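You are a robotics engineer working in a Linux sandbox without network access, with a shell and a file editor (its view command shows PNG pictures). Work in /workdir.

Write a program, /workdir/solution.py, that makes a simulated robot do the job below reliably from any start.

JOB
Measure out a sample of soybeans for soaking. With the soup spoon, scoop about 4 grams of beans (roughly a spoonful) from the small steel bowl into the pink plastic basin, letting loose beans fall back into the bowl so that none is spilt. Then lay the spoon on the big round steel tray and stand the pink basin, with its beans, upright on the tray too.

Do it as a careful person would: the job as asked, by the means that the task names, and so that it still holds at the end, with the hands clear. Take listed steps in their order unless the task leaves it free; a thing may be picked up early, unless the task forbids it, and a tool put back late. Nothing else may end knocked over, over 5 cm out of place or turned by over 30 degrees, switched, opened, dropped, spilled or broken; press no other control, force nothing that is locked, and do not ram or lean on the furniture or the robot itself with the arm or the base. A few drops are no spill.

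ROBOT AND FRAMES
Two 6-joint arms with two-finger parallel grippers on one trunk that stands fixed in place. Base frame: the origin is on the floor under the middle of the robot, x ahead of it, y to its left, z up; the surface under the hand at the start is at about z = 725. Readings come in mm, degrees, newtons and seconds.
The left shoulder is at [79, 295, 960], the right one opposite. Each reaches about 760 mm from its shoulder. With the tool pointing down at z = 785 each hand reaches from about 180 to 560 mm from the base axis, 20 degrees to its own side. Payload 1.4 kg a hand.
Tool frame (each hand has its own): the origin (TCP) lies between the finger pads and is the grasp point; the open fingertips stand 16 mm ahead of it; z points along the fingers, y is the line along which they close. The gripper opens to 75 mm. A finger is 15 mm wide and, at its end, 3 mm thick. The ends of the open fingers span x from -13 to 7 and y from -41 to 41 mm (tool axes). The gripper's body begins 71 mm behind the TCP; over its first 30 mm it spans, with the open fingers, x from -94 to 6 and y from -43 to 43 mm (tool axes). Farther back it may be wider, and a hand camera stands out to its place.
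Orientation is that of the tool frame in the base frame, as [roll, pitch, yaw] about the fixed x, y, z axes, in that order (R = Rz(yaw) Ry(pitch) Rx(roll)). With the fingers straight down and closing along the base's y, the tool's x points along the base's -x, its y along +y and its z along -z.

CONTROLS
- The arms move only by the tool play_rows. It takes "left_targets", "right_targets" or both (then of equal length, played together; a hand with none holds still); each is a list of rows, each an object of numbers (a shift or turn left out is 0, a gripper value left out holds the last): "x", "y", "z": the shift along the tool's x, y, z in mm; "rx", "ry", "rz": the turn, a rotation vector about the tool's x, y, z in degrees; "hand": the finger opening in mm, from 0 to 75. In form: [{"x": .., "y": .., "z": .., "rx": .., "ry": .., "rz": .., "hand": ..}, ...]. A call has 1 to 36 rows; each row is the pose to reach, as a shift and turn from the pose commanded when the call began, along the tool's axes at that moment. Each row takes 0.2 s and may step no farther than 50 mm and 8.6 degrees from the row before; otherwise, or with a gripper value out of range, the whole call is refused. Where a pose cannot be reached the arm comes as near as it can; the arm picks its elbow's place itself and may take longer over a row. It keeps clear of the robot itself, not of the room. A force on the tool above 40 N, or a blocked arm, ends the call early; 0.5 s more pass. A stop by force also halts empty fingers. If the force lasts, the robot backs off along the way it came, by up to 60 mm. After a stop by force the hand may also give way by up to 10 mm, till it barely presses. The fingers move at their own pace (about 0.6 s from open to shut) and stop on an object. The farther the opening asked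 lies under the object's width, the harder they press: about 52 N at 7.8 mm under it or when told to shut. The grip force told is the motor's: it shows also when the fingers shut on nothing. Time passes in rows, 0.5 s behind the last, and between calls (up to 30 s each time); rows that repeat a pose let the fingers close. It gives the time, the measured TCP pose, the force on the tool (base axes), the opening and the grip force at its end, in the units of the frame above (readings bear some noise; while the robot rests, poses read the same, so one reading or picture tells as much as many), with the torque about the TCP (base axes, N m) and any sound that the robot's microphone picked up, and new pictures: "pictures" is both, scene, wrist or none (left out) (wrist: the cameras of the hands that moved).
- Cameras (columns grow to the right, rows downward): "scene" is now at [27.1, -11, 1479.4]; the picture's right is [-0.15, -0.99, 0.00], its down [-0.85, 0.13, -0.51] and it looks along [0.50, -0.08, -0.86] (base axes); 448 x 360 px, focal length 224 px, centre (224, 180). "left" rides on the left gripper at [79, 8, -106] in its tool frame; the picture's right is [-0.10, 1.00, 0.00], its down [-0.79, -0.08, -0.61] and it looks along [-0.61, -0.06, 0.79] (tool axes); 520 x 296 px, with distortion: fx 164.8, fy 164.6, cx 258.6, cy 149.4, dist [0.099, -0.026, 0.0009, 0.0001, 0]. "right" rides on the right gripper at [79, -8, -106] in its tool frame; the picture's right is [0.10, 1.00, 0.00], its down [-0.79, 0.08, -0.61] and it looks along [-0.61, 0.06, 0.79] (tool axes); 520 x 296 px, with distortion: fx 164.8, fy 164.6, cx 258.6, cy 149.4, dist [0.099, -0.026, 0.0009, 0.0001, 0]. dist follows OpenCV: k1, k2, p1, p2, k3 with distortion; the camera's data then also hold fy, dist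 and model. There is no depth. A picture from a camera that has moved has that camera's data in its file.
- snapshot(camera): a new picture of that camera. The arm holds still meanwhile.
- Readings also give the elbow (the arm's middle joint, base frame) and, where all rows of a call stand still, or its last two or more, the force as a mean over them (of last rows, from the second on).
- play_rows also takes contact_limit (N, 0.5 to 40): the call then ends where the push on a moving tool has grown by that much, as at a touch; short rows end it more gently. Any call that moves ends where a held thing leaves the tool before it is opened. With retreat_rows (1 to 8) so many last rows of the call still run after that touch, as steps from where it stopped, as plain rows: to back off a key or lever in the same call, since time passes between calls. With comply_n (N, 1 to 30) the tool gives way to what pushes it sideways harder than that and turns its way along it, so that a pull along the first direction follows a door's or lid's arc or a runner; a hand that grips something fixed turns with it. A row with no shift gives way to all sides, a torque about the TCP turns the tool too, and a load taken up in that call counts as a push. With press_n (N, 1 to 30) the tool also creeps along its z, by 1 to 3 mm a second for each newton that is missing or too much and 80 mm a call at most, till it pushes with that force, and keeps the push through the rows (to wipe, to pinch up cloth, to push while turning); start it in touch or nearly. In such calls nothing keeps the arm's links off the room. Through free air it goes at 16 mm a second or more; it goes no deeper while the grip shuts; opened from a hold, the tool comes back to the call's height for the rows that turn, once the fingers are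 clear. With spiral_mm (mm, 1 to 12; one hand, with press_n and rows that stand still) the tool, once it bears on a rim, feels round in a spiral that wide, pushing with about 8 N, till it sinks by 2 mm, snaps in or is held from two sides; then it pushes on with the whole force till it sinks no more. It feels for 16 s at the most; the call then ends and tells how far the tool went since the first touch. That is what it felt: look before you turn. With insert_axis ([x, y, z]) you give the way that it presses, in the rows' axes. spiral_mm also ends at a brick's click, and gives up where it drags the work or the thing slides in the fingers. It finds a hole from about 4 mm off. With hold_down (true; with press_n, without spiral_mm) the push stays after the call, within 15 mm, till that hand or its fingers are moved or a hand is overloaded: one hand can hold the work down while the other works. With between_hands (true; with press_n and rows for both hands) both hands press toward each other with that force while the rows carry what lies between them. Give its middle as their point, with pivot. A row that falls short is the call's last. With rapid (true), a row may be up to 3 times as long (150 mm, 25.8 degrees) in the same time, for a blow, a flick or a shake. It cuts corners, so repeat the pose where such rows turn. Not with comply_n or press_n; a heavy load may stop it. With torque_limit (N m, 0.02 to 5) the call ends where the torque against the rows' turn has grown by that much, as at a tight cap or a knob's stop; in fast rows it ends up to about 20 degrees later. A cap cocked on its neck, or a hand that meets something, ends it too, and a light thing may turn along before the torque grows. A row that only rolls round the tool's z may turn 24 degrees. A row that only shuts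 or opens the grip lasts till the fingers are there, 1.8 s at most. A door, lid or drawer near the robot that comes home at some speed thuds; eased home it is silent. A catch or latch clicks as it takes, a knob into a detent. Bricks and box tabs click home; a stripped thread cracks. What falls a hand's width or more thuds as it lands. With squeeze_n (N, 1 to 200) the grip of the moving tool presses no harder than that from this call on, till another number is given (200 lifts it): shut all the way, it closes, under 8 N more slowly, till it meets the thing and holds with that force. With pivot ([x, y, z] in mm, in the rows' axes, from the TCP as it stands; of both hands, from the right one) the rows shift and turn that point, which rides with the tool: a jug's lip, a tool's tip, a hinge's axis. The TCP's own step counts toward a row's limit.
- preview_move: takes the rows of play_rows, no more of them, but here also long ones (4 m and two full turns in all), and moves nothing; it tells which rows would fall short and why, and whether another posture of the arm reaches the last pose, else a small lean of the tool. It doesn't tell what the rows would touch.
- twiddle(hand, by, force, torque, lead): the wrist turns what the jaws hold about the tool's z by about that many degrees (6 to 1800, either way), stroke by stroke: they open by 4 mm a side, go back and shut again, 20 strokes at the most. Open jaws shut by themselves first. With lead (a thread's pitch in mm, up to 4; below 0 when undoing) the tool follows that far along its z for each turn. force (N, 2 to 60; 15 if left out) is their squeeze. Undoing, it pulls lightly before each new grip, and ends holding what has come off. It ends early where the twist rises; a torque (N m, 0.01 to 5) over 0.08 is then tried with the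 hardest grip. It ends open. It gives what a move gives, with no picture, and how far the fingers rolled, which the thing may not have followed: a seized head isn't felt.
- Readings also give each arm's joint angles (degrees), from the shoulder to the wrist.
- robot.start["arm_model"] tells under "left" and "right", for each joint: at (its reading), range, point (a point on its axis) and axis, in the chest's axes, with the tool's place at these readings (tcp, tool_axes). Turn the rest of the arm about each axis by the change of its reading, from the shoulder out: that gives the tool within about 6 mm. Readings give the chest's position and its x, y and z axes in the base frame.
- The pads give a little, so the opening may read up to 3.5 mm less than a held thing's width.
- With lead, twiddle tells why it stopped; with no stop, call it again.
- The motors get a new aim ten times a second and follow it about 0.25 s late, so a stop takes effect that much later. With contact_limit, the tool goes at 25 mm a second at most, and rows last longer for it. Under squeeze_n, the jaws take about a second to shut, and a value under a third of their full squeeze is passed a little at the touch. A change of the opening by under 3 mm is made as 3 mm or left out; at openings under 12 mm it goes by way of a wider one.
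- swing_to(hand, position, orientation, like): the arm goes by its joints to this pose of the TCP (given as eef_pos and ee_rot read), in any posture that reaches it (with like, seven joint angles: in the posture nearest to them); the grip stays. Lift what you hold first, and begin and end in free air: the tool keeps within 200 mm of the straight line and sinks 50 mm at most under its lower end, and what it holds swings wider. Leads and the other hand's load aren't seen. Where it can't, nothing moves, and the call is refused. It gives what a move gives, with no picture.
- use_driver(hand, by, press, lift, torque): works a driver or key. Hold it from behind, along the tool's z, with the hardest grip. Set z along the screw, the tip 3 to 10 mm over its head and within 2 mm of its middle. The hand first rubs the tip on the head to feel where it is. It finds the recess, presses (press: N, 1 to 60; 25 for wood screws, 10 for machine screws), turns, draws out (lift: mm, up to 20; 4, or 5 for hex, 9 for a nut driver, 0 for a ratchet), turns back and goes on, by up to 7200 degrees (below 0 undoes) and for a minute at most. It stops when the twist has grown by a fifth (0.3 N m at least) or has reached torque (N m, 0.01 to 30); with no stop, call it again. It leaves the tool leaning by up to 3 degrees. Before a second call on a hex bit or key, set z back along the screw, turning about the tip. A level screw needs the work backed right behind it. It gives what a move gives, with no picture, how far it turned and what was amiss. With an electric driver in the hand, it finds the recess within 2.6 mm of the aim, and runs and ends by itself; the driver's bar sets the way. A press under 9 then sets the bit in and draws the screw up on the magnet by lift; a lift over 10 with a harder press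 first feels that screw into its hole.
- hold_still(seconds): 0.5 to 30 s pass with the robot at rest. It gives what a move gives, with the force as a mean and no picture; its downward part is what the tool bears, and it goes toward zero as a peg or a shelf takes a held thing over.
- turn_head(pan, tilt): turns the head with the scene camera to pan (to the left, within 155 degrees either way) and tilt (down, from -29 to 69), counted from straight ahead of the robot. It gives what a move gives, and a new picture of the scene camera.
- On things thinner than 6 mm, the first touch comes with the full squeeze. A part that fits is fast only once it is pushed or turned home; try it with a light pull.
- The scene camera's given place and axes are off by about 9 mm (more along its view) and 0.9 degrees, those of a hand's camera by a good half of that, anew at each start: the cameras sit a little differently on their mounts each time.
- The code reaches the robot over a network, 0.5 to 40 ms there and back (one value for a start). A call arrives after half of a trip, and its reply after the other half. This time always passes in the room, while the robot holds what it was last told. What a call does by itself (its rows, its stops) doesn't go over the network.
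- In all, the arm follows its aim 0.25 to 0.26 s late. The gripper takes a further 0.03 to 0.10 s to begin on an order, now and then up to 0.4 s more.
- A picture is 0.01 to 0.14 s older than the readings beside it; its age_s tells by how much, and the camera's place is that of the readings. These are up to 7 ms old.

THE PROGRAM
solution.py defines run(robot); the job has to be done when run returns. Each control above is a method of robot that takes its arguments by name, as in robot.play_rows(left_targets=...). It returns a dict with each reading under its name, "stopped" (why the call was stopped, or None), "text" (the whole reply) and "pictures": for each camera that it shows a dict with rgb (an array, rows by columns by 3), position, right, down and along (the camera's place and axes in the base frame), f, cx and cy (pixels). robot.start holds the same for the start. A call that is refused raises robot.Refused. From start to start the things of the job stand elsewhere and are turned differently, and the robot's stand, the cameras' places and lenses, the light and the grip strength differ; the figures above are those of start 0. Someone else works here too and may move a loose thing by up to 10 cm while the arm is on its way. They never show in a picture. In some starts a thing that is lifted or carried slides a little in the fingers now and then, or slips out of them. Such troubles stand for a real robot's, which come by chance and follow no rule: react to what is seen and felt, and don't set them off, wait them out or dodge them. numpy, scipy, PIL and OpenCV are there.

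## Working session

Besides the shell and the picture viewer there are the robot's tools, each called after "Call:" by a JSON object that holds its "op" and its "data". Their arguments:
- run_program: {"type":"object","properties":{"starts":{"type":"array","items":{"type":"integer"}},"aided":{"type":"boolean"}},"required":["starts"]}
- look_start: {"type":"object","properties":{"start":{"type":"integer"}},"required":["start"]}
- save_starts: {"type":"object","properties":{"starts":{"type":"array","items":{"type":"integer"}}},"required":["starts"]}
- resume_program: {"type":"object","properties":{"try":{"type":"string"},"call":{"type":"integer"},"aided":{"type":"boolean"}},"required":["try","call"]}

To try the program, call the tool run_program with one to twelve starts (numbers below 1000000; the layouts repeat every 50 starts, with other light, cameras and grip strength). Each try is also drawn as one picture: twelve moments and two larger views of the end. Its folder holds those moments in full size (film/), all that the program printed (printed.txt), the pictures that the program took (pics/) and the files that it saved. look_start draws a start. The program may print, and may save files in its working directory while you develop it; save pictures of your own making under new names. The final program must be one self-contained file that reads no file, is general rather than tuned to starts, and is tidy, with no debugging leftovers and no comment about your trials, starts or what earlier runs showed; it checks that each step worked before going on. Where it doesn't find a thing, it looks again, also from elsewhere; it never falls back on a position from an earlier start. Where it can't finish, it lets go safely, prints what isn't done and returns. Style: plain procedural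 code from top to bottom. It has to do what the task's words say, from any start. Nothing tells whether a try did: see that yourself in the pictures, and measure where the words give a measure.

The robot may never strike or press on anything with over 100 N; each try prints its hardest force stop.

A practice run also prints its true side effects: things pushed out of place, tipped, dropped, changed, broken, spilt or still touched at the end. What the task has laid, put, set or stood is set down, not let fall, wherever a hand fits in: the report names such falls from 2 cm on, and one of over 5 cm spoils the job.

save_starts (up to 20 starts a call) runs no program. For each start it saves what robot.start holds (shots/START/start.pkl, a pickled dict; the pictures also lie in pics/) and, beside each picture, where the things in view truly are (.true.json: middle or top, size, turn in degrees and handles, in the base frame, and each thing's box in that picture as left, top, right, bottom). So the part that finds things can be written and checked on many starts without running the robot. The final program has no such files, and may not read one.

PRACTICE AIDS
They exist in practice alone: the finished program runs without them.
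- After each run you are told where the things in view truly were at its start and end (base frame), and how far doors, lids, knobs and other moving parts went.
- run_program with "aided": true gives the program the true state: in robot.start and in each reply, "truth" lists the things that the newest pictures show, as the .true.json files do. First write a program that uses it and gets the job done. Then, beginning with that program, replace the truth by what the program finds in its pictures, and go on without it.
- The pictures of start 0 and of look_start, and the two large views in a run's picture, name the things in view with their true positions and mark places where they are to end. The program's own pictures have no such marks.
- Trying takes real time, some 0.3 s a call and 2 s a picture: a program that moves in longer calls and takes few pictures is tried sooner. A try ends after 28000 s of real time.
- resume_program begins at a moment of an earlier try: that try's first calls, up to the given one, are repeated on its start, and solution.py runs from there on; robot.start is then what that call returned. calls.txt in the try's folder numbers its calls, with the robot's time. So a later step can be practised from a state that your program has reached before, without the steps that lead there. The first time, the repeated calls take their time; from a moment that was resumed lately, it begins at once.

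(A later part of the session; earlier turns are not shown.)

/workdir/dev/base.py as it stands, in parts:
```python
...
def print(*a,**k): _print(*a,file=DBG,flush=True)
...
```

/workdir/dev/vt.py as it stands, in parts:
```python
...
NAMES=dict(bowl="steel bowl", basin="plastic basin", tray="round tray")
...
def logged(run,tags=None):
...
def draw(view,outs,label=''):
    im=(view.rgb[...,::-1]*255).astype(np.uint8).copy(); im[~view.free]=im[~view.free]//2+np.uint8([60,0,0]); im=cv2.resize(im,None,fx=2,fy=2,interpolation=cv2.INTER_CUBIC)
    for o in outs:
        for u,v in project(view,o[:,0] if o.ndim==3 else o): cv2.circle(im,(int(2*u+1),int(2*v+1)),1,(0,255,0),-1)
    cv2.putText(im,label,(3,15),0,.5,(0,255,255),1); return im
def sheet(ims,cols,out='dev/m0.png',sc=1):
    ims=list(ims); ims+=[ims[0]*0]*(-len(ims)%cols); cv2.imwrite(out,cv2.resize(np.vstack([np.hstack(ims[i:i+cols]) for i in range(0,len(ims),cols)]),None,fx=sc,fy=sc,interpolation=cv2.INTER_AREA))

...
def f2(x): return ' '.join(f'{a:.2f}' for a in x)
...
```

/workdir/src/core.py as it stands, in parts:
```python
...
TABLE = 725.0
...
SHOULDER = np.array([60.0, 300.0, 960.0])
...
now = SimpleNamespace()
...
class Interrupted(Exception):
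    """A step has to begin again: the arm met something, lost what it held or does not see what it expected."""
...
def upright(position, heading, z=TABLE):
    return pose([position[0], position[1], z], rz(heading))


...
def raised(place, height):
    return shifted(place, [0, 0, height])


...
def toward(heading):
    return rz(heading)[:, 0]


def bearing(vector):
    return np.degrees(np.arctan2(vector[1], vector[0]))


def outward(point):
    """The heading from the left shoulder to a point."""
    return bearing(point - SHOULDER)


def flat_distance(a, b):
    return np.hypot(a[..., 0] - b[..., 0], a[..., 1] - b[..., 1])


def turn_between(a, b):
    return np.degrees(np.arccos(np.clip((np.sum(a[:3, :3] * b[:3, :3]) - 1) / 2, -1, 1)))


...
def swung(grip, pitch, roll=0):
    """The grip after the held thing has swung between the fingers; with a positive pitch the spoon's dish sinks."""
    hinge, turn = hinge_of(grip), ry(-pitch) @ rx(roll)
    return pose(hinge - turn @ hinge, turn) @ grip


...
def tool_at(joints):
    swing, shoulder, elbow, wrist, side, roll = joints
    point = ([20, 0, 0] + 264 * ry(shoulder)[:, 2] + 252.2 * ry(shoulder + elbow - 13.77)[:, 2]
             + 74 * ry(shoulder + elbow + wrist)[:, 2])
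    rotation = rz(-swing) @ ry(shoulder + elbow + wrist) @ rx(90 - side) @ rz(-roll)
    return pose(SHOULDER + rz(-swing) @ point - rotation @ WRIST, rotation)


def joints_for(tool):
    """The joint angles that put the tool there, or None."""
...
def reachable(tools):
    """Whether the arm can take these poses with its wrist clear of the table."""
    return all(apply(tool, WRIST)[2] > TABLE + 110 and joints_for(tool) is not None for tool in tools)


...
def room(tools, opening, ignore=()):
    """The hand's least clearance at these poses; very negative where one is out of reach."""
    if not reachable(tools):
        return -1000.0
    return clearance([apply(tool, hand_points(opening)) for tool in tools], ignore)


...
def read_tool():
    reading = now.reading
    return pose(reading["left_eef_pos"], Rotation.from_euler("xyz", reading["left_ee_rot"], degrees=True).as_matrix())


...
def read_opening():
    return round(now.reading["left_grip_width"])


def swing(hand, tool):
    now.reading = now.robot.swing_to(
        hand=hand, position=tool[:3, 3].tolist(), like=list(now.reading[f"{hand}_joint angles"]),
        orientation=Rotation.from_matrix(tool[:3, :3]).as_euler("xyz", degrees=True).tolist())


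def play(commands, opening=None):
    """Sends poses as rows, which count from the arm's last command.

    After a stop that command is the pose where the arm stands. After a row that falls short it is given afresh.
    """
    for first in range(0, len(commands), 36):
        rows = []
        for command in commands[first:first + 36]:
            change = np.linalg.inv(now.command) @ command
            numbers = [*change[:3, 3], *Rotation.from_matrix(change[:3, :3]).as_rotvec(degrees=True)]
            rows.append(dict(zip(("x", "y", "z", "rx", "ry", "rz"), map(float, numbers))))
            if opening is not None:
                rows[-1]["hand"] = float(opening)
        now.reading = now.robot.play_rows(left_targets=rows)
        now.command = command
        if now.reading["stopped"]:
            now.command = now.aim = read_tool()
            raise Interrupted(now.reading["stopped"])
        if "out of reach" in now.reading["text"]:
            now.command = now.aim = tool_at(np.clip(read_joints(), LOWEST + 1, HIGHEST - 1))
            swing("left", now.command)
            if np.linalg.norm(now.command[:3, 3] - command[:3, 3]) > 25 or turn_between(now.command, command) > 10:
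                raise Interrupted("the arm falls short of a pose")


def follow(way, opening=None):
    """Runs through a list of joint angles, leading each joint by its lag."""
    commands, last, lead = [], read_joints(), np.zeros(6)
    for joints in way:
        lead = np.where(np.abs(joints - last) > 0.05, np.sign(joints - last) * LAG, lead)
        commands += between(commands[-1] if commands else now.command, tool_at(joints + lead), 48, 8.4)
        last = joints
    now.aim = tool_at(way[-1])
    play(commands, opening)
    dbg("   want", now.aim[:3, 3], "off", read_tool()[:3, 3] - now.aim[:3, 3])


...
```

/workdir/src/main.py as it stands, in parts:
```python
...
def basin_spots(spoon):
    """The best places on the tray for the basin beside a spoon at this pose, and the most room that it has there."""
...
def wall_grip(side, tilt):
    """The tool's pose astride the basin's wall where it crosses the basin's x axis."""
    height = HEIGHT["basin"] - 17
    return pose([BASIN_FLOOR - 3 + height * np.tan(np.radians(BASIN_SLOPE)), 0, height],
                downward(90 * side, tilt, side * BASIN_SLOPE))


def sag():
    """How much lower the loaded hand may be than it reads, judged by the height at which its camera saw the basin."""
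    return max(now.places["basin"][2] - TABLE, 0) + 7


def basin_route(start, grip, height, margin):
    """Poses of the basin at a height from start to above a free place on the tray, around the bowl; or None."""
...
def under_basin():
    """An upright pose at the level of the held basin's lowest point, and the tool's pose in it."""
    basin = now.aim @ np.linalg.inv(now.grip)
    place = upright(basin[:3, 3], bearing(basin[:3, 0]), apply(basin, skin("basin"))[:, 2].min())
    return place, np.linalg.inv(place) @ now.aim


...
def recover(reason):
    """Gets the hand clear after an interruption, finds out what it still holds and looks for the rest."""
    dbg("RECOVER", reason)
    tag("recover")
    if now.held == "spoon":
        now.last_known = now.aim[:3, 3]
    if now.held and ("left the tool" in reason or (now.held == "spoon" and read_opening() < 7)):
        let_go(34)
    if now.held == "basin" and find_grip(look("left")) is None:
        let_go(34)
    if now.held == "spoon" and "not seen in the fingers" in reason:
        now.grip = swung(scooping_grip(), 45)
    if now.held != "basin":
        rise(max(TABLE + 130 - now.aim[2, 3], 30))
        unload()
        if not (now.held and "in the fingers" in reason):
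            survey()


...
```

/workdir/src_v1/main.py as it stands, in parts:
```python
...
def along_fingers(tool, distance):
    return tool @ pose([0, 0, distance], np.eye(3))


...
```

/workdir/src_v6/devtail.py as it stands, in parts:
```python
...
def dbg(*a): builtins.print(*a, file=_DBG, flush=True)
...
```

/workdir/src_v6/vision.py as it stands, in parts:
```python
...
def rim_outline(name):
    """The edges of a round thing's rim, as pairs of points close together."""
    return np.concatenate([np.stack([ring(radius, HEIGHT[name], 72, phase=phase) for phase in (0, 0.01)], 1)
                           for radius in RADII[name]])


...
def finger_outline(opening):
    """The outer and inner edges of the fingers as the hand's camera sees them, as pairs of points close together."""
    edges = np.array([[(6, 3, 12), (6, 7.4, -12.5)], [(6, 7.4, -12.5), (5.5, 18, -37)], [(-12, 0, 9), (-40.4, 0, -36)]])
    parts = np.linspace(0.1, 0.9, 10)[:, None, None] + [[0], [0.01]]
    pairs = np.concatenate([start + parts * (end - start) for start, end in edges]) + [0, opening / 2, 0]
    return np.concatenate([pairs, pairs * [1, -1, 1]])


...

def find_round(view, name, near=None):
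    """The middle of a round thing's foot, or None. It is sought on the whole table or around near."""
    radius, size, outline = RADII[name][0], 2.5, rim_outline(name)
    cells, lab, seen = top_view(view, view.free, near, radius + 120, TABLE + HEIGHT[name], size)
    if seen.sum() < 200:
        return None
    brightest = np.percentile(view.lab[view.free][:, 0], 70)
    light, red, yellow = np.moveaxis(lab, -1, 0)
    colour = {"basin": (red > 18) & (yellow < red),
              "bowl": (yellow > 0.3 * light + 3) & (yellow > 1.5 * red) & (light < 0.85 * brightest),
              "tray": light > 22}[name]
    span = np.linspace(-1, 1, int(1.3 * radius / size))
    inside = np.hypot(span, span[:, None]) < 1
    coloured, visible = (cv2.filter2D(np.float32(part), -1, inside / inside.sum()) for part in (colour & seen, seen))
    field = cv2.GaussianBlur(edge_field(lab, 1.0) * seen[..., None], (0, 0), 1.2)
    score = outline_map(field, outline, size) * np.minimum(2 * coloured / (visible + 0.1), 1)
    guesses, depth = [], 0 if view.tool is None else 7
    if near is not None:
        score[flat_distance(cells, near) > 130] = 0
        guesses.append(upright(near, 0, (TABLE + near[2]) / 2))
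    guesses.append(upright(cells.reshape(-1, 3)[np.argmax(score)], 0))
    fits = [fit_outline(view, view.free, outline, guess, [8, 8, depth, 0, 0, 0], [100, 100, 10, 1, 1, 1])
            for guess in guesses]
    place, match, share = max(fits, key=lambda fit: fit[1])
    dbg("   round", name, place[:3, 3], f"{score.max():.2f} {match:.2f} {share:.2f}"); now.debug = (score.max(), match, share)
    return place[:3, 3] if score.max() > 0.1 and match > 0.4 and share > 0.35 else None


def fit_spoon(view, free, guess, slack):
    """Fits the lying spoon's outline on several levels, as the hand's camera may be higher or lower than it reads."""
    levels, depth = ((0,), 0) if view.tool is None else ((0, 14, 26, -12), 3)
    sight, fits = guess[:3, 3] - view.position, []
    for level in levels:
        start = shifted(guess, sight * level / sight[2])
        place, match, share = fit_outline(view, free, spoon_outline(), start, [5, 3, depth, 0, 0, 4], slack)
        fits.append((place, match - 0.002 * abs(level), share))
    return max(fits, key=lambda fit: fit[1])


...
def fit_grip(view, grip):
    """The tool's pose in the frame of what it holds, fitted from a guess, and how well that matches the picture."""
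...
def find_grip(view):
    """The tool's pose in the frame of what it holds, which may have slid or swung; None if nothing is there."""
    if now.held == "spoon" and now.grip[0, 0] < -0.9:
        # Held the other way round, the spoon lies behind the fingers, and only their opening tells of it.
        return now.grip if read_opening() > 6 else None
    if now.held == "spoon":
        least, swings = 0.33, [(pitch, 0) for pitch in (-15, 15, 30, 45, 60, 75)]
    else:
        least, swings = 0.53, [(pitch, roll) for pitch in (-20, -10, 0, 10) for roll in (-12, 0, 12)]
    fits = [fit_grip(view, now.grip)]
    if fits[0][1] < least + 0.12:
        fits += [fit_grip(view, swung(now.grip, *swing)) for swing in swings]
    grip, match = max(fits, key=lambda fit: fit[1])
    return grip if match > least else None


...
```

```bash
cd /workdir; cat > dev/t61.py <<'E'
import sys,re,glob
for f in sys.argv[1:]:
    L=open(f+'/dbg.txt').read().split('\n')
    i=0; tagl=''
    while i<len(L):
        if L[i].startswith('['): tagl=L[i][:28]
        if L[i].startswith('   grip'):
            j=i
            while L[j].startswith('   grip'): j+=1
            if j-i>1:
                m=[float(l.split()[-2]) if float(l.split()[-1])>0.35 else 0 for l in L[i:j]]
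                k=max(range(len(m)),key=lambda k:m[k])
                nxt=L[j][:45] if L[j].startswith('RECOVER') else ''
                if nxt or m[k]-m[0]>0.025: print(f[5:],tagl,'n',j-i,'own',m[0],'best',m[k],'k',k,nxt)
            i=j
        else: i+=1
E
python3 dev/t61.py runs/03[4-9]_* runs/04* | cut -c1-150
```

```text
035_start331 [54] snapshot lifted t=None  n 7 own 0.12 best 0.45 k 4 RECOVER the spoon has swung in the fingers
035_start331 [123] snapshot lifted t=None n 7 own 0.16 best 0.56 k 4 RECOVER the spoon has swung in the fingers
035_start335 [126] snapshot lifted t=None n 7 own 0.22 best 0.65 k 2 RECOVER the spoon has swung in the fingers
035_start335 [301] snapshot lifted t=None n 7 own 0.21 best 0.47 k 4 RECOVER the spoon has swung in the fingers
035_start344 [67] snapshot lifted t=None  n 7 own 0.25 best 0.66 k 3 RECOVER the spoon has swung in the fingers
035_start344 [88] snapshot lifted t=None  n 7 own 0.15 best 0.64 k 6 RECOVER the spoon has swung in the fingers
035_start344 [157] snapshot lifted t=None n 7 own 0.14 best 0.52 k 5 RECOVER the spoon has swung in the fingers
036_start312 [187] snapshot lifted t=None n 7 own 0.19 best 0.61 k 5 RECOVER the spoon has swung in the fingers
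036_start326 [18] snapshot lifted t=None  n 7 own 0.21 best 0.75 k 1 
036_start326 [130] snapshot lifted t=None n 7 own 0.18 best 0.55 k 2 
036_start326 [190] snapshot lifted t=None n 7 own 0.22 best 0.28 k 5 RECOVER the spoon is not seen in the fingers
036_start326 [249] snapshot lifted t=None n 7 own 0.22 best 0.62 k 1 
036_start326 [312] snapshot lifted t=None n 7 own 0.2 best 0.54 k 2 
037_start439 [129] snapshot basin lifted  n 13 own 0.45 best 0.8 k 5 
037_start443 [101] snapshot basin lifted  n 13 own 0.47 best 0.81 k 1 
037_start449 [18] snapshot lifted t=None  n 7 own 0.31 best 0.74 k 6 RECOVER the spoon has swung in the fingers
038_start503 [20] snapshot lifted t=None  n 7 own 0.17 best 0.25 k 1 RECOVER the spoon is not seen in the fingers
038_start503 [92] snapshot lifted t=None  n 7 own 0.21 best 0.42 k 3 RECOVER the spoon has swung in the fingers
038_start503 [137] snapshot lifted t=None n 7 own 0.22 best 0.26 k 3 RECOVER the spoon is not seen in the fingers
038_start503 [170] snapshot lifted t=None n 7 own 0.17 best 0.25 k 3 RECOVER the spoon is not seen in the fingers
038_start503 [191] snapshot lifted t=None n 7 own 0.19 best 0.28 k 5 RECOVER the spoon is not seen in the fingers
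038_start503 [236] snapshot lifted t=None n 7 own 0.21 best 0.26 k 4 RECOVER the spoon is not seen in the fingers
038_start509 [41] snapshot lifted t=None  n 7 own 0.13 best 0.64 k 3 RECOVER the spoon has swung in the fingers
038_start513 [101] snapshot basin lifted  n 13 own 0.52 best 0.8 k 5 
039_start522 [47] snapshot lifted t=None  n 7 own 0.16 best 0.55 k 3 RECOVER the spoon has swung in the fingers
039_start522 [292] snapshot at basin t=No n 7 own 0.12 best 0.26 k 3 RECOVER the spoon is not seen in the fingers
041_start520 [101] snapshot at tray t=Non n 7 own 0.41 best 0.44 k 3 RECOVER the spoon has swung in the fingers
041_start520 [105] snapshot at tray t=Non n 7 own 0.4 best 0.47 k 1 RECOVER the spoon has swung in the fingers
041_start520 [109] snapshot at tray t=Non n 7 own 0.37 best 0.39 k 3 RECOVER the spoon has swung in the fingers
041_start520 [113] snapshot at tray t=Non n 7 own 0.38 best 0.47 k 1 RECOVER the spoon has swung in the fingers
041_start520 [117] snapshot at tray t=Non n 7 own 0.38 best 0.42 k 3 RECOVER the spoon has swung in the fingers
041_start520 [121] snapshot at tray t=Non n 7 own 0.37 best 0.46 k 1 RECOVER the spoon has swung in the fingers
041_start520 [125] snapshot at tray t=Non n 7 own 0.4 best 0.44 k 1 
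```

```bash
cd /workdir; cat > dev/t62.py <<'E'
import sys,re,pickle,numpy as np
names={'tray':'round tray','bowl':'steel bowl','basin':'plastic basin'}
rows=[]
for f in sys.argv[1:]:
    LOG=pickle.load(open(f+'/log.pkl','rb'))
    truth={t['name']:t for t in LOG[0][2].get('truth',[])}
    last=0; hand=False
    for l in open(f+'/dbg.txt'):
        m=re.match(r'\[(\d+)\] (\S+) (.*?) t=',l)
        if m:
            i=int(m[1]); tag=m[3]
            for k in range(last+1,i+1): truth.update({t['name']:t for t in LOG[k][2].get('truth',[])})
            last=i; hand='left' in (LOG[i][2].get('pictures') or {})
        m=re.match(r'   round (\w+) \[(.*)\] (\S+) (\S+) (\S+)',l)
        if m and hand:
            p=np.array(m[2].split(),float); s,ma,sh=map(float,m.groups()[2:])
            t=np.array(truth[names[m[1]]]['centre'])
            rows.append((m[1],np.hypot(*(p[:2]-t[:2])),s,ma,sh,p[2]-725,f[5:],i,tag))
pickle.dump(rows,open('dev/rounds.pkl','wb'))
for n in names:
    R=[r for r in rows if r[0]==n and r[2]>0.1 and r[3]>0.4 and r[4]>0.35]
    e=np.array([r[1] for r in R]); print(n,len(R),np.percentile(e,[50,90,99,100]).round(1))
    for r in sorted(R,key=lambda r:-r[1])[:12]: print('   ',f"{r[1]:.0f}",r[2:5],round(r[5]),r[6:])
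E
python3 dev/t62.py runs/039_start5{03,09,22} runs/04*
```

```text
tray 105 [13.8 30.2 55.8 57.2]
    57 (0.27, 0.44, 0.6) 12 ('042_start546', 97, 'at tray')
    56 (0.26, 0.45, 0.5) 11 ('042_start546', 186, 'hover')
    51 (0.25, 0.48, 0.46) 13 ('042_start546', 106, 'hover')
    51 (0.27, 0.45, 0.66) 22 ('042_start546', 99, 'at tray')
    35 (0.22, 0.48, 0.49) 4 ('041_start523', 126, 'hover')
    34 (0.28, 0.68, 0.46) 14 ('041_start523', 100, 'hover')
    33 (0.46, 0.75, 0.74) 7 ('041_start523', 93, 'at tray')
    32 (0.35, 0.75, 0.67) 11 ('041_start523', 91, 'at tray')
    31 (0.26, 0.63, 0.46) 8 ('042_start534', 122, 'hover')
    30 (0.23, 0.56, 0.38) 4 ('041_start523', 117, 'carry')
    30 (0.26, 0.6, 0.49) 15 ('041_start515', 92, 'hover')
    30 (0.19, 0.65, 0.48) -31 ('042_start529', 86, 'hover')
bowl 496 [ 8.  16.  22.5 26.9]
    27 (0.6, 0.63, 1.0) 1 ('042_start546', 8, 'hover')
    24 (0.46, 0.63, 0.6) 1 ('041_start523', 51, 'at bowl')
    23 (0.58, 0.75, 0.75) 0 ('041_start523', 65, 'at bowl')
    23 (0.6, 0.76, 0.79) 0 ('041_start523', 58, 'at bowl')
    23 (0.51, 0.77, 0.74) -5 ('041_start523', 63, 'at bowl')
    22 (0.56, 0.73, 0.72) -1 ('041_start523', 78, 'at bowl')
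    22 (0.51, 0.77, 0.74) -6 ('041_start523', 70, 'at bowl')
    22 (0.53, 0.79, 0.75) -5 ('041_start523', 83, 'at bowl')
    22 (0.49, 0.77, 0.71) -5 ('041_start523', 56, 'at bowl')
    22 (0.22, 0.57, 0.68) -22 ('041_start517', 11, 'near')
    21 (0.36, 0.63, 0.49) 12 ('041_start523', 46, 'lifted')
    20 (0.24, 0.6, 0.62) -18 ('042_start529', 46, 'at bowl')
basin 379 [ 6.  14.2 26.1 32.7]
    33 (0.7, 0.86, 0.78) 20 ('041_start523', 128, 'recount')
    29 (0.54, 0.85, 0.73) 20 ('041_start523', 126, 'hover')
    28 (0.67, 0.84, 0.74) 14 ('042_start534', 124, 'recount')
    27 (0.44, 0.83, 0.77) -15 ('042_start529', 117, 'recount')
    26 (0.6, 0.83, 0.67) 17 ('042_start512', 188, 'recount')
    24 (0.3, 0.77, 0.47) -20 ('042_start529', 115, 'hover')
    23 (0.72, 0.87, 1.0) -20 ('042_start548', 33, 'hover')
    23 (0.73, 0.87, 1.0) -18 ('042_start548', 27, 'hover')
    22 (0.44, 0.79, 0.5) 0 ('042_start529', 57, 'at basin')
    22 (0.32, 0.69, 0.79) -41 ('042_start529', 92, 'near basin')
    21 (0.42, 0.81, 0.61) 26 ('041_start515', 92, 'hover')
    21 (0.42, 0.79, 0.68) 31 ('041_start515', 94, 'recount')
```

```bash
cd /workdir; cat dev/vt.py; python3 - <<'E'
import pickle,numpy as np
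rows=pickle.load(open('/workdir/dev/rounds.pkl','rb'))
R=[r for r in rows if r[0]=='tray' and r[2]>0.1 and r[3]>0.35 and r[4]>0.35]
for r in sorted(R,key=lambda r:r[3])[:25]: print(f"{r[1]:.0f}",r[2:5],round(r[5]),r[6:])
print([r[3] for r in rows if r[0]=='tray' and r[8]=='at tray'])
E
```

```text
import pickle,json,glob,sys,time
exec(open('src/core.py').read()); 
exec(open('src/vision.py').read())
np.set_printoptions(precision=1, suppress=True, linewidth=170)
def dbg(*a): pass
now.camera_error=np.zeros(3); CALIB=True
NAMES=dict(bowl="steel bowl", basin="plastic basin", tray="round tray")
def shots(s):
    st=pickle.load(open(f'shots/{s}/start.pkl','rb')); T={}
    for c in ('scene','left','right'):
        for t in json.load(open(f'shots/{s}/pics/000_{c}.true.json'))['things']: T[t['name']]=t
    return st,T
def logged(run,tags=None):
    L=pickle.load(open(run+'/log.pkl','rb')); T={}
    now.camera_error=np.zeros(3); now.reading=L[0][2]
    if CALIB and 'left' in L[0][2].get('pictures',{}): calibrate(L[0][2]['pictures']['left'])
    for i,(tag,_,r) in enumerate(L):
        T.update({t['name']:t for t in r.get('truth',[])})
        if 'left_eef_pos' in r: now.reading=r
        if i and 'left' in r.get('pictures',{}) and (tags is None or tag in tags):
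            yield i,tag,make_view(r['pictures']['left'],read_tool()),dict(T)
def draw(view,outs,label=''):
    im=(view.rgb[...,::-1]*255).astype(np.uint8).copy(); im[~view.free]=im[~view.free]//2+np.uint8([60,0,0]); im=cv2.resize(im,None,fx=2,fy=2,interpolation=cv2.INTER_CUBIC)
    for o in outs:
        for u,v in project(view,o[:,0] if o.ndim==3 else o): cv2.circle(im,(int(2*u+1),int(2*v+1)),1,(0,255,0),-1)
    cv2.putText(im,label,(3,15),0,.5,(0,255,255),1); return im
def sheet(ims,cols,out='dev/m0.png',sc=1):
    ims=list(ims); ims+=[ims[0]*0]*(-len(ims)%cols); cv2.imwrite(out,cv2.resize(np.vstack([np.hstack(ims[i:i+cols]) for i in range(0,len(ims),cols)]),None,fx=sc,fy=sc,interpolation=cv2.INTER_AREA))

def places(T): now.places={k:np.array([*T[n]['centre'][:2],725.]) for k,n in NAMES.items()}
def scene(run):
    L=pickle.load(open(run+'/log.pkl','rb')); T={}
    for _,_,r in L: T.update({t['name']:t for t in r.get('truth',[])})
    return make_view([r for _,_,r in L[1:] if 'scene' in r.get('pictures',{})][0]['pictures']['scene']),T
def f2(x): return ' '.join(f'{a:.2f}' for a in x)
def serr(P,T):
    s=T['soup spoon']; h=s['yaw']-90
    return '--' if P is None else str(np.r_[rz(-h)@(P[:3,3]-[*s['centre'][:2],s['centre'][2]-6]),wrap(bearing(P[:3,0])-h)])

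CAMAX=np.array([[-0.10,1.0,0.0],[-0.79,-0.08,-0.61],[-0.61,-0.06,0.79]]).T
u_,_,vt_=np.linalg.svd(CAMAX); CAMAX=u_@vt_
def pic(path,opening=34):
    "view from a saved picture and its json"
    s=json.load(open(path[:-4]+'.json')); s['rgb']=cv2.imread(path)[...,::-1].copy(); tool=None
    if 'left' in path:
        R=np.array([s['right'],s['down'],s['along']]).T@CAMAX.T; tool=pose(np.array(s['position'])-R@CAMERA,R)
        now.reading={'left_grip_width':opening}
    return make_view(s,tool)
57 (0.27, 0.44, 0.6) 12 ('042_start546', 97, 'at tray')
51 (0.27, 0.45, 0.66) 22 ('042_start546', 99, 'at tray')
56 (0.26, 0.45, 0.5) 11 ('042_start546', 186, 'hover')
35 (0.22, 0.48, 0.49) 4 ('041_start523', 126, 'hover')
51 (0.25, 0.48, 0.46) 13 ('042_start546', 106, 'hover')
3 (0.23, 0.49, 0.39) -2 ('042_start533', 122, 'carry')
9 (0.2, 0.5, 0.45) 4 ('041_start520', 160, 'hover')
25 (0.21, 0.52, 0.43) 9 ('042_start512', 186, 'hover')
13 (0.29, 0.52, 0.47) 3 ('042_start532', 168, 'carry')
10 (0.3, 0.52, 0.4) -3 ('042_start546', 177, 'carry')
30 (0.23, 0.56, 0.38) 4 ('041_start523', 117, 'carry')
25 (0.25, 0.57, 0.36) 6 ('042_start512', 177, 'carry')
3 (0.31, 0.57, 0.47) -4 ('042_start533', 132, 'hover')
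24 (0.25, 0.58, 0.43) 12 ('041_start521', 170, 'hover')
20 (0.26, 0.58, 0.36) -6 ('042_start534', 113, 'carry')
16 (0.32, 0.59, 0.45) 3 ('041_start516', 128, 'carry')
15 (0.35, 0.59, 0.46) -7 ('041_start517', 104, 'hover')
30 (0.26, 0.6, 0.49) 15 ('041_start515', 92, 'hover')
2 (0.24, 0.6, 0.36) -1 ('042_start542', 86, 'carry')
3 (0.33, 0.6, 0.49) -2 ('042_start542', 96, 'hover')
30 (0.21, 0.6, 0.46) 22 ('042_start547', 145, 'hover')
11 (0.35, 0.61, 0.51) 2 ('039_start503', 227, 'at tray')
27 (0.24, 0.61, 0.47) 21 ('041_start515', 68, 'hover')
12 (0.24, 0.61, 0.36) 1 ('041_start517', 94, 'carry')
1 (0.24, 0.61, 0.46) 7 ('041_start525', 127, 'hover')
[0.61, 0.76, 0.74, 0.73, 0.62, 0.72, 0.74, 0.77, 0.81, 0.7, 0.77, 0.75, 0.75, 0.76, 0.75, 0.79, 0.75, 0.68, 0.74, 0.66, 0.79, 0.76, 0.64, 0.69, 0.73, 0.82, 0.73, 0.44, 0.45, 0.83, 0.67]
```

```bash
cd /workdir; cat > dev/t63.py <<'E'
exec(open('dev/vt.py').read())
ims=[]
for run,idx in (('runs/042_start546',(97,99,106,186)),('runs/041_start520',(99,101))):
    for i,tag,v,T in logged(run):
        if i in idx:
            t=np.array([*T['round tray']['centre'][:2],725.])
            c=find_round(v,'tray',t); d=now.debug
            ims.append(draw(v,[rim_outline('tray')+t]+([] if c is None else [rim_outline('tray')[::3]+c]),f'{i} {tag} {None if c is None else c-t} {f2(d)}'))
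sheet(ims,2,sc=0.85)
E
python3 -W ignore dev/t63.py; sed -n '/^FINAL/,/^PINCH/p' runs/042_start546/dbg.txt | grep -v want | cut -c1-140
```

```text
FINAL 7
TRAYSPOT [53.6 45.   4.  12.7] 13.0
[96] play_rows at basin t=181.8 p=[481.1, -184.7, 825.7] F=[0.8, -3.0, 1.0] w=11.0
[97] snapshot at tray t=None p=None F=None w=None
   grip [-0.9 -0.1  0.3] [-0.  -0.2 -0.3] 0.58 0.84
   round tray [ 455.1 -285.   736.9] 0.27 0.44 0.60
TRAYSPOT [45.  77.9 -7.9 11. ] 2.480427983116556
[98] play_rows at tray t=182.9 p=[473.4, -201.4, 826.6] F=[-7.4, 12.6, 0.3] w=11.0
[99] snapshot at tray t=None p=None F=None w=None
   grip [ 0.6 -0.1 -0.7] [-0.  -0.7  0.1] 0.55 0.84
   round tray [ 453.1 -278.5  746.8] 0.27 0.45 0.66
TRAYSPOT [ 45.   77.9 -17.8  11.2] 4.396784019413076
[100] play_rows lay t=184.1 p=[470.8, -194.1, 821.4] F=[8.3, -13.4, -2.3] w=11.0
[101] play_rows lay t=185.8 p=[470.2, -196.7, 770.2] F=[-6.1, 10.1, 2.1] w=11.0
[102] play_rows lay t=187.1 p=[471.4, -198.9, 763.1] F=[0.5, -1.3, 0.8] w=11.0
[103] play_rows lay t=188.4 p=[472.5, -200.4, 763.7] F=[-0.9, 1.1, 2.3] w=29.9
[104] play_rows lay t=189.8 p=[472.8, -197.5, 834.6] F=[-3.7, 6.0, -1.9] w=29.9
[105] play_rows hover t=191.0 p=[432.8, -156.8, 842.1] F=[5.2, -8.6, -2.2] w=33.9
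[106] snapshot hover t=None p=None F=None w=None
   round tray [ 456.3 -279.2  738.4] 0.25 0.48 0.46
   round bowl [400.2  24.3 727.9] 0.19 0.58 0.29
   spoon None 0.35
   confirm [ 506.3 -208.5  734.8   10.2] 0.56 1.00
PINCH 0 1 0 20
```

View /workdir/dev/m0.png

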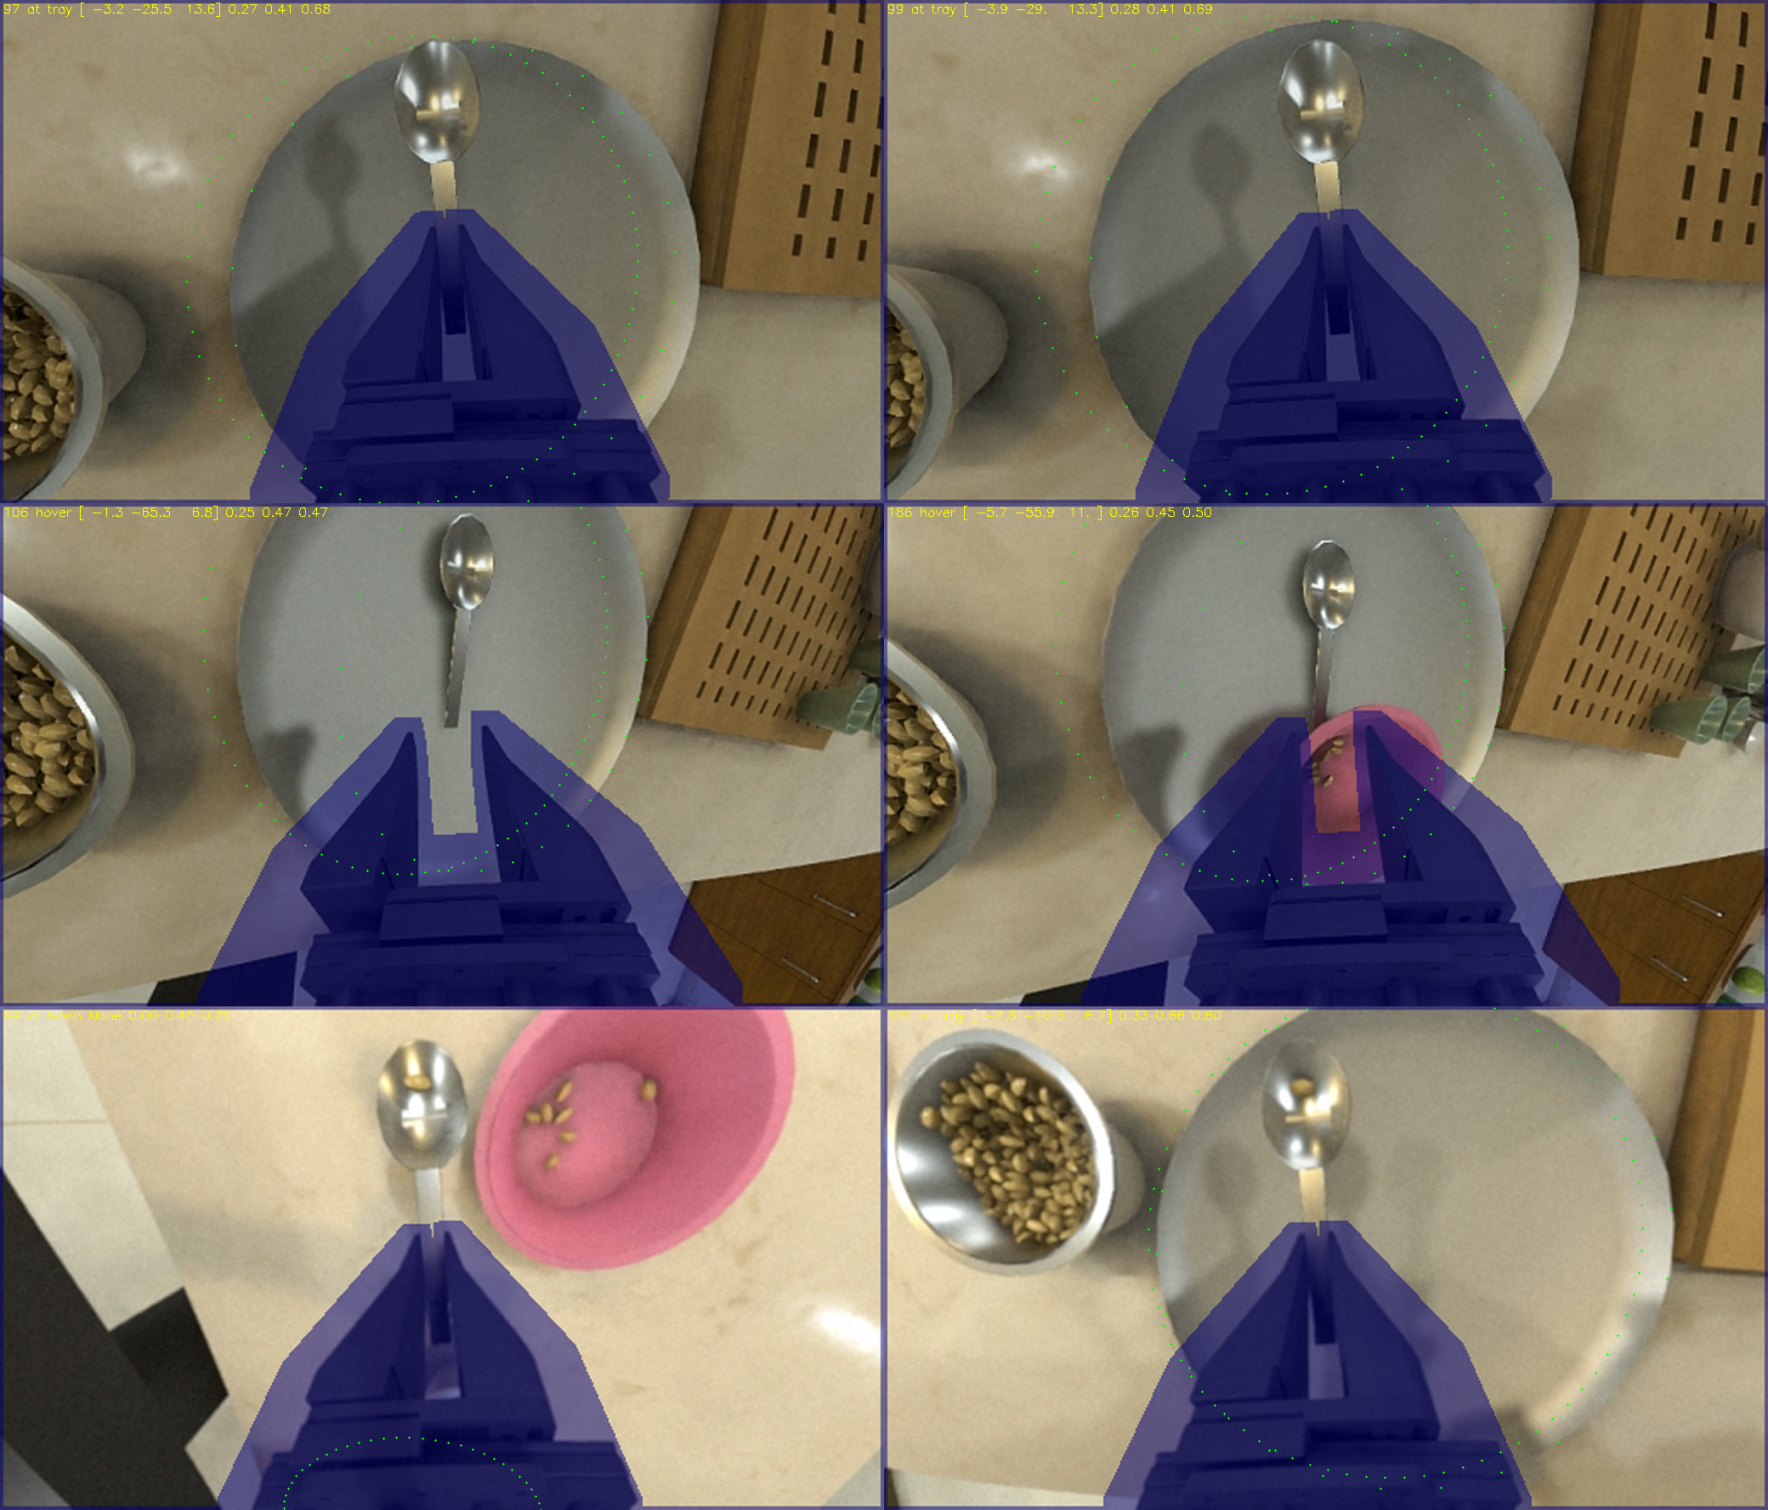

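```bash
cd /workdir; cat > dev/t64.py <<'E'
exec(open('dev/vt.py').read())
src=open('src/vision.py').read()
a=src.index('def find_round'); b=src.index('def fit_spoon')
base=src[a:b]
def variant(sp,sl):
    d={}
    exec(base.replace('[8, 8, depth, 0, 0, 0], [100, 100, 10, 1, 1, 1]',f'[8, 8, depth, {sp}, {sp}, 0], [100, 100, 10, {sl}, {sl}, 1]'),globals(),d); return d['find_round']
V=[variant(0,1),variant(2,3),variant(3,5)]
name=sys.argv[1]; tags=sys.argv[2].split(',')
res=[]
for run in sys.argv[3:]:
    n=0
    for i,tag,v,T in logged(run,tags):
        t=np.array([*T[NAMES[name]]['centre'][:2],725.])
        if flat_distance(t,v.position)>235: continue
        if tag.startswith('at') and tag!='at basin' or tag=='lifted':
            g=handle=None
        n+=1
        if n>int(3): break
        row=[]
        for f in V:
            c=f(v,name,t+[6,-8,0]); row+=[np.nan if c is None else flat_distance(c,t),np.nan if c is None else c[2]-725,now.debug[1]]
        res.append(row)
        if np.nanmax(row[::3]+[0])>28 or np.isnan(row).any() and not np.isnan(row[::3]).all(): print(run[5:],i,tag,np.round(row,2).tolist())
R=np.array(res)
for k in range(len(V)): print(k,'found',np.isfinite(R[:,3*k]).sum(),'of',len(R),'err',np.nanpercentile(R[:,3*k],[50,90,100]),'z',np.nanpercentile(np.abs(R[:,3*k+1]),[50,90,100]),'match',f2(np.percentile(R[:,3*k+2],[0,10,50])))
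E
python3 -W ignore dev/t64.py tray "at tray,hover,carry" runs/04[12]* 2>&1 | tail -40
```

```text
041_start515 84 carry [nan, nan, 0.39, 23.85, -0.46, 0.4, 23.91, -0.49, 0.4]
041_start518 76 carry [138.16, 1.62, 0.43, 144.82, -1.97, 0.46, 1.72, -7.3, 0.48]
041_start523 91 at tray [32.07, 11.13, 0.72, 26.63, 7.91, 0.76, 29.03, 8.77, 0.76]
041_start523 93 at tray [33.11, 6.77, 0.75, 29.89, 6.28, 0.77, 25.18, 6.01, 0.78]
041_start523 100 hover [34.25, 13.8, 0.68, 31.4, 12.04, 0.71, 30.01, 10.89, 0.71]
042_start529 86 hover [38.74, -22.76, 0.5, 27.18, -16.26, 0.57, 25.78, -19.16, 0.69]
042_start529 103 carry [36.12, 24.35, 0.49, 2.91, 22.84, 0.63, 82.77, 3.12, 0.49]
042_start533 122 carry [nan, nan, 0.35, 3.27, -4.45, 0.43, 3.07, -4.63, 0.43]
042_start546 99 at tray [29.27, 13.24, 0.41, 27.02, 20.96, 0.74, 24.1, 19.74, 0.77]
042_start546 106 hover [65.07, 6.97, 0.47, 15.61, 18.14, 0.69, 14.84, 13.44, 0.68]
042_start547 137 carry [29.13, 12.17, 0.45, 27.86, 15.62, 0.5, 27.35, 19.23, 0.54]
0 found 63 of 72 err [ 14.2  31.5 138.2] z [ 6.  15.3 25.1] match 0.28 0.40 0.68
1 found 65 of 72 err [ 12.1  26.9 144.8] z [ 5.6 16.5 23.7] match 0.26 0.45 0.72
2 found 65 of 72 err [11.6 24.5 82.8] z [ 5.4 14.5 19.7] match 0.28 0.46 0.72
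```

```bash
cd /workdir; (python3 -W ignore dev/t64.py bowl "at bowl" runs/04[12]* 2>&1 | tail -8 > /tmp/a.txt &  python3 -W ignore dev/t64.py basin "at basin,near basin,recount" runs/04[12]* 2>&1 | tail -8 > /tmp/b.txt; wait); cat /tmp/a.txt /tmp/b.txt
```

```text
0 found 70 of 70 err [ 8.6 17.4 24.4] z [ 4.2  9.5 21. ] match 0.51 0.64 0.72
1 found 70 of 70 err [ 8.6 18.  26.4] z [ 4.2  9.6 20.3] match 0.52 0.65 0.72
2 found 70 of 70 err [ 8.6 18.2 27.2] z [ 4.2  9.1 19.2] match 0.53 0.65 0.72
0 found 72 of 72 err [ 6.1 11.9 21.9] z [ 4.  12.  22.8] match 0.63 0.80 0.84
1 found 72 of 72 err [ 6.5 12.1 21.9] z [ 4.  10.3 22.7] match 0.71 0.80 0.85
2 found 72 of 72 err [ 7.  12.2 22. ] z [ 4.1  9.5 20.4] match 0.72 0.80 0.85
```

```bash
cd /workdir; grep -n -B12 -A10 "falls short" runs/042_start547/dbg.txt | cut -c1-200; python3 - <<'E'
import pickle
L=pickle.load(open('/workdir/runs/042_start546/log.pkl','rb'))
for i in (109,117,177,186,188,190):
    print(i,[ {k:v for k,v in t.items() if k in('centre','tilt','yaw')} for t in L[i][2]['truth'] if t['name']=='plastic basin'])
E
```

```text
301-TRAYSPOT [ 38.3  32.1 -11.2   6.1] 13.0
302-[113] play_rows lay t=215.0 p=[413.3, -216.0, 820.0] F=[1.2, -1.5, -0.6] w=10.8
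303-   want [ 412.2 -218.8  826. ] off [ 1.1  2.8 -6. ]
304-[114] play_rows lay t=216.8 p=[412.9, -219.0, 767.4] F=[-2.1, 5.5, 2.5] w=10.8
305-   want [ 412.2 -218.8  766. ] off [ 0.7 -0.2  1.4]
306-[115] play_rows lay t=218.1 p=[416.7, -222.2, 765.4] F=[-2.8, 6.1, 4.2] w=10.8
307-   want [ 412.2 -218.8  752. ] off [ 4.5 -3.4 13.4]
308-[116] play_rows lay t=218.8 p=[415.3, -222.7, 765.4] F=[-1.4, 4.4, 3.1] w=10.8
309-   want [ 412.2 -218.8  758. ] off [ 3.1 -3.9  7.4]
310-[117] play_rows lay t=220.2 p=[416.9, -224.3, 769.3] F=[-0.9, 3.4, 1.4] w=30.1
311-   TEXT ["left hand out of reach, approached as far as the arm can: row 1 (row 1: the arm can't take that pose from this posture; short by 0.0 mm and 3.0 degrees)"]
312-[118] swing_to lay t=220.9 p=[417.6, -224.1, 769.4] F=[-1.6, 3.9, 0.4] w=30.1
313:RECOVER the arm falls short of a pose
314-[119] play_rows recover t=222.5 p=[417.8, -223.2, 849.5] F=[0.2, 2.3, -2.0] w=30.1
315-   want [ 417.1 -224.5  855. ] off [ 0.7  1.3 -5.5]
316-[120] play_rows survey t=229.4 p=[248.5, 477.3, 960.0] F=[5.1, 4.3, 1.0] w=30.1
317-   want [250. 480. 960.] off [-1.5 -2.7  0. ]
318-[121] snapshot survey t=None p=None F=None w=None
319-   round tray [ 403.6 -221.1  725. ] 0.74 0.74 1.00
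320-   round bowl [567.2  31.4 725. ] 0.63 0.66 1.00
321-   round basin [558.7 255.5 725. ] 0.94 0.88 1.00
322-PINCH 0 1 0 20
323-[122] play_rows survey t=232.5 p=[484.7, 262.9, 839.0] F=[0.2, 0.0, 2.2] w=44.1
109 [{'centre': [673.0, 155.0, 751.0], 'yaw': -97.0, 'tilt': 0}]
117 [{'centre': [673.0, 159.0, 776.0], 'yaw': -90.0, 'tilt': 12}]
177 [{'centre': [399.0, -262.0, 800.0], 'yaw': -115.0, 'tilt': 6}]
186 [{'centre': [402.0, -229.0, 756.0], 'yaw': -115.0, 'tilt': 2}]
188 [{'centre': [402.0, -229.0, 756.0], 'yaw': -115.0, 'tilt': 2}]
190 [{'centre': [402.0, -229.0, 756.0], 'yaw': -115.0, 'tilt': 2}]
```

```bash
cd /workdir; cat > dev/t65.py <<'E'
exec(open('dev/vt.py').read()); exec(open('src/main.py').read())
def tag(t): pass
run='runs/042_start546'
L=pickle.load(open(run+'/log.pkl','rb'))
for i,tg,v,T in logged(run,['basin lifted']):
    now.places=dict(L[i][1]); now.held='basin'; now.spoon=upright([506.3,-208.5],10.2); now.aim=read_tool()
    now.grip=find_grip_=None
    now.grip=wall_grip(1,0); now.grip=find_grip(v)
    start,grip=under_basin()
    print(i,now.places,'sag',sag(),'start',start[:3,3],bearing(start[:3,0]),'joints',joints_for(now.aim))
    for way in ((47, 12), (47, 6), (97, 12), (97, 0)): print('  ',way,basin_route(start,grip,*way) is not None,end='')
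    first,near=outward(start[:3,3]),flat_distance(start[:3,3],SHOULDER)
    print()
    print('  reach at start',[reachable([raised(upright(SHOULDER+(near-d)*toward(first),bearing(start[:3,0]),TABLE+47),sag())@grip]) for d in (0,5,10,20,40)])
    for goal in basin_spots(now.spoon)[0][:6]:
        turn=outward(goal)-first; end=upright(goal,bearing(start[:3,0])+turn)@grip
        print('   goal',goal,round(flat_distance(goal,SHOULDER)),room([raised(end,-4),along_fingers(end,-45),along_fingers(end,-85)],34,["table","tray","basin"]), reachable([raised(end,47+sag())]))
E
python3 -W ignore dev/t65.py
```

```text
117 {'tray': array([ 456.3, -279.2,  738.4]), 'bowl': array([418.4,  28.8, 725.6]), 'basin': array([679.9, 160.1, 736.5])} sag 18.531234796103945 start [672.4 161.8 754. ] 171.80430072360448 joints [ 7.9 58.7 59.8 40.6 88.1 85.7]
   (47, 12) False   (47, 6) False   (97, 12) False   (97, 0) False
  reach at start [True, True, True, True, True]
   goal [ 396.3 -279.2  738.4] 670 -1000.0 False
135 {'tray': array([ 456.3, -279.2,  738.4]), 'bowl': array([418.4,  28.8, 725.6]), 'basin': array([679.6, 161.8, 736.3])} sag 18.283860688867094 start [673.  168.2 755. ] 172.6074859313631 joints [ 7.6 58.2 60.7 39.9 88.5 85.8]
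   (47, 12) False   (47, 6) False   (97, 12) False   (97, 0) False
  reach at start [True, True, True, True, True]
   goal [ 396.3 -279.2  738.4] 670 73.59892521023869 False
153 {'tray': array([ 456.3, -279.2,  738.4]), 'bowl': array([418.4,  28.8, 725.6]), 'basin': array([676.1, 167.9, 736.3])} sag 18.29181570287267 start [672.8 171.9 764.5] 169.381136891477 joints [ 7.1 56.9 62.8 39.1 88.3 85.6]
   (47, 12) False   (47, 6) False   (97, 12) False   (97, 0) False
  reach at start [True, True, True, True, True]
   goal [ 396.3 -279.2  738.4] 670 67.43820543672499 False
171 {'tray': array([ 456.3, -279.2,  738.4]), 'bowl': array([418.4,  28.8, 725.6]), 'basin': array([678.4, 170.6, 735.9])} sag 17.903007014523723 start [677.4 176.5 765.9] 171.5014069397177 joints [ 7.  57.4 61.9 39.3 88.4 85.9]
   (47, 12) False   (47, 6) False   (97, 12) False   (97, 0) False
  reach at start [True, True, True, True, True]
   goal [ 396.3 -279.2  738.4] 670 64.85582635306787 False
```

```bash
cd /workdir; python3 - <<'E'
v=open('src/vision.py').read()
def rep(s,a,b):
    assert s.count(a)==1,(s.count(a),a); return s.replace(a,b)
v=rep(v,'''    guesses, depth = [], 0 if view.tool is None else 7
''','''    # The hand's camera may be higher, lower or more tilted than it reads; the tilt tells on the tray's wide rim.
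    guesses, depth, tilt = [], 7 * (view.tool is not None), 3 * (view.tool is not None and name == "tray")
''')
v=rep(v,'''[8, 8, depth, 0, 0, 0], [100, 100, 10, 1, 1, 1])''','''[8, 8, depth, tilt, tilt, 0], [100, 100, 10, 5, 5, 1])''')
v=rep(v,'''    return place[:3, 3] if score.max() > 0.1 and match > 0.4 and share > 0.35 else None
''','''    least = 0.4 if near is None or flat_distance(place[:3, 3], near) < 60 else 0.55
    return place[:3, 3] if score.max() > 0.1 and match > least and share > 0.35 else None
''')
v=rep(v,'''    fits = [fit_grip(view, now.grip)]
    if fits[0][1] < least + 0.12:
        fits += [fit_grip(view, swung(now.grip, *swing)) for swing in swings]
    grip, match = max(fits, key=lambda fit: fit[1])
    return grip if match > least else None
''','''    grip, match = fit_grip(view, now.grip)
    if match < least + 0.12:
        other = max((fit_grip(view, swung(now.grip, *angles)) for angles in swings), key=lambda fit: fit[1])
        if other[1] > match + 0.12 or match < least:
            grip, match = other
    return grip if match > least else None
''')
v=rep(v,'''    edges = np.array([[(6, 3, 12), (6, 7.4, -12.5)], [(6, 7.4, -12.5), (5.5, 18, -37)], [(-12, 0, 9), (-40.4, 0, -36)]])
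''','''    edges = np.array([[(6, 3, 12), (6, 7.4, -12.5)], [(6, 7.4, -12.5), (5.5, 18, -37)],
                      [(-12, 0, 9), (-40.4, 0, -36)]])
''')
open('src/vision.py','w').write(v)
c=open('src/core.py').read()
c=rep(c,'''            swing("left", now.command)
            if np.linalg.norm(now.command[:3, 3] - command[:3, 3]) > 25 or turn_between(now.command, command) > 10:
                raise Interrupted("the arm falls short of a pose")
''','''            swing("left", now.command)
            return
''')
c=rep(c,'''    now.aim = tool_at(way[-1])
    play(commands, opening)
''','''    goal = now.aim = tool_at(way[-1])
    play(commands, opening)
    if np.linalg.norm(now.aim[:3, 3] - goal[:3, 3]) > 20 or turn_between(now.aim, goal) > 10:
        raise Interrupted("the arm falls short of a pose")
''')
open('src/core.py','w').write(c)
m=open('src/main.py').read()
m=rep(m,'''    if now.held and ("left the tool" in reason or (now.held == "spoon" and read_opening() < 7)):
''','''    if not now.held or "left the tool" in reason or (now.held == "spoon" and read_opening() < 7):
''')
open('src/main.py','w').write(m)
E
grep -n "swing\b" src/*.py | head -20
```

```text
src/core.py:164:    swing, shoulder, elbow, wrist, side, roll = joints
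src/core.py:167:    rotation = rz(-swing) @ ry(shoulder + elbow + wrist) @ rx(90 - side) @ rz(-roll)
src/core.py:168:    return pose(SHOULDER + rz(-swing) @ point - rotation @ WRIST, rotation)
src/core.py:174:    swing = -bearing(centre)
src/core.py:175:    axes, centre = rz(swing) @ tool[:3, :3], rz(swing) @ centre
src/core.py:183:    joints = np.array([swing, shoulder, elbow, pitch - shoulder - elbow,
src/core.py:243:def swing(hand, tool):
src/core.py:269:            swing("left", now.command)
src/main.py:9:    swing("right", pose([230, -450, 1000], downward(150)))
src/main.py:10:    swing("left", parking_pose())
src/main.py:251:    """The grip on the held spoon, less the part of a swing that the ground undoes as the spoon is laid down."""
```

```bash
cd /workdir; sed -i 's/^def swing(hand, tool)/def swing_arm(hand, tool)/; s/swing("left"/swing_arm("left"/; s/swing("right"/swing_arm("right"/' src/core.py src/main.py; grep -n "recount" runs/042_start548/dbg.txt | head -3; cat dev/fin2.py; n=$(grep "snapshot recount" runs/042_start548/dbg.txt | sed 's/\[\([0-9]*\)\].*/\1/'); python3 -W ignore dev/t48.py runs/042_start548 102 $n
```

```text
359:[138] play_rows recount t=257.9 p=[365.3, -211.3, 847.3] F=[-6.8, 7.1, 0.4] w=60.0
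361:[139] snapshot recount t=None p=None F=None w=None
# per run (clean build): crop of the last hand pictures around the pink basin
import sys,glob,json,cv2,numpy as np
ims=[]
for run in sys.argv[1:]:
    fs=sorted(glob.glob(run+'/pics/*_left.png'))
    for f in fs[::-1][:1]:
        im=cv2.imread(f); lab=cv2.cvtColor(im.astype(np.float32)/255,cv2.COLOR_BGR2Lab)
        m=((lab[...,1]>18)&(lab[...,2]<lab[...,1])).astype(np.uint8)
        n,l,st,c=cv2.connectedComponentsWithStats(cv2.morphologyEx(m,cv2.MORPH_CLOSE,np.ones((7,7))))
        if n<2: crop=im
        else:
            k=1+np.argmax(st[1:,4]); x,y,w,h=st[k,:4]; cx,cy=x+w//2,y+h//2; r=int(max(w,h)*0.45)
            crop=cv2.getRectSubPix(im,(2*r,2*r),(float(cx),float(cy)))
        crop=cv2.resize(crop,(380,380),interpolation=cv2.INTER_CUBIC)
        p=open(run+'/printed.txt').read()
        import re
        g=re.search(r'about ([\d.]+) g',p)
        cv2.putText(crop,f"{run.split('start')[1]} {g.group(1) if g else '-'}g",(3,16),0,.6,(255,255,0),2); ims.append(crop)
ims+=[ims[0]*0]*(-len(ims)%4)
cv2.imwrite('dev/m0.png',np.vstack([np.hstack(ims[i:i+4]) for i in range(0,len(ims),4)]))
```

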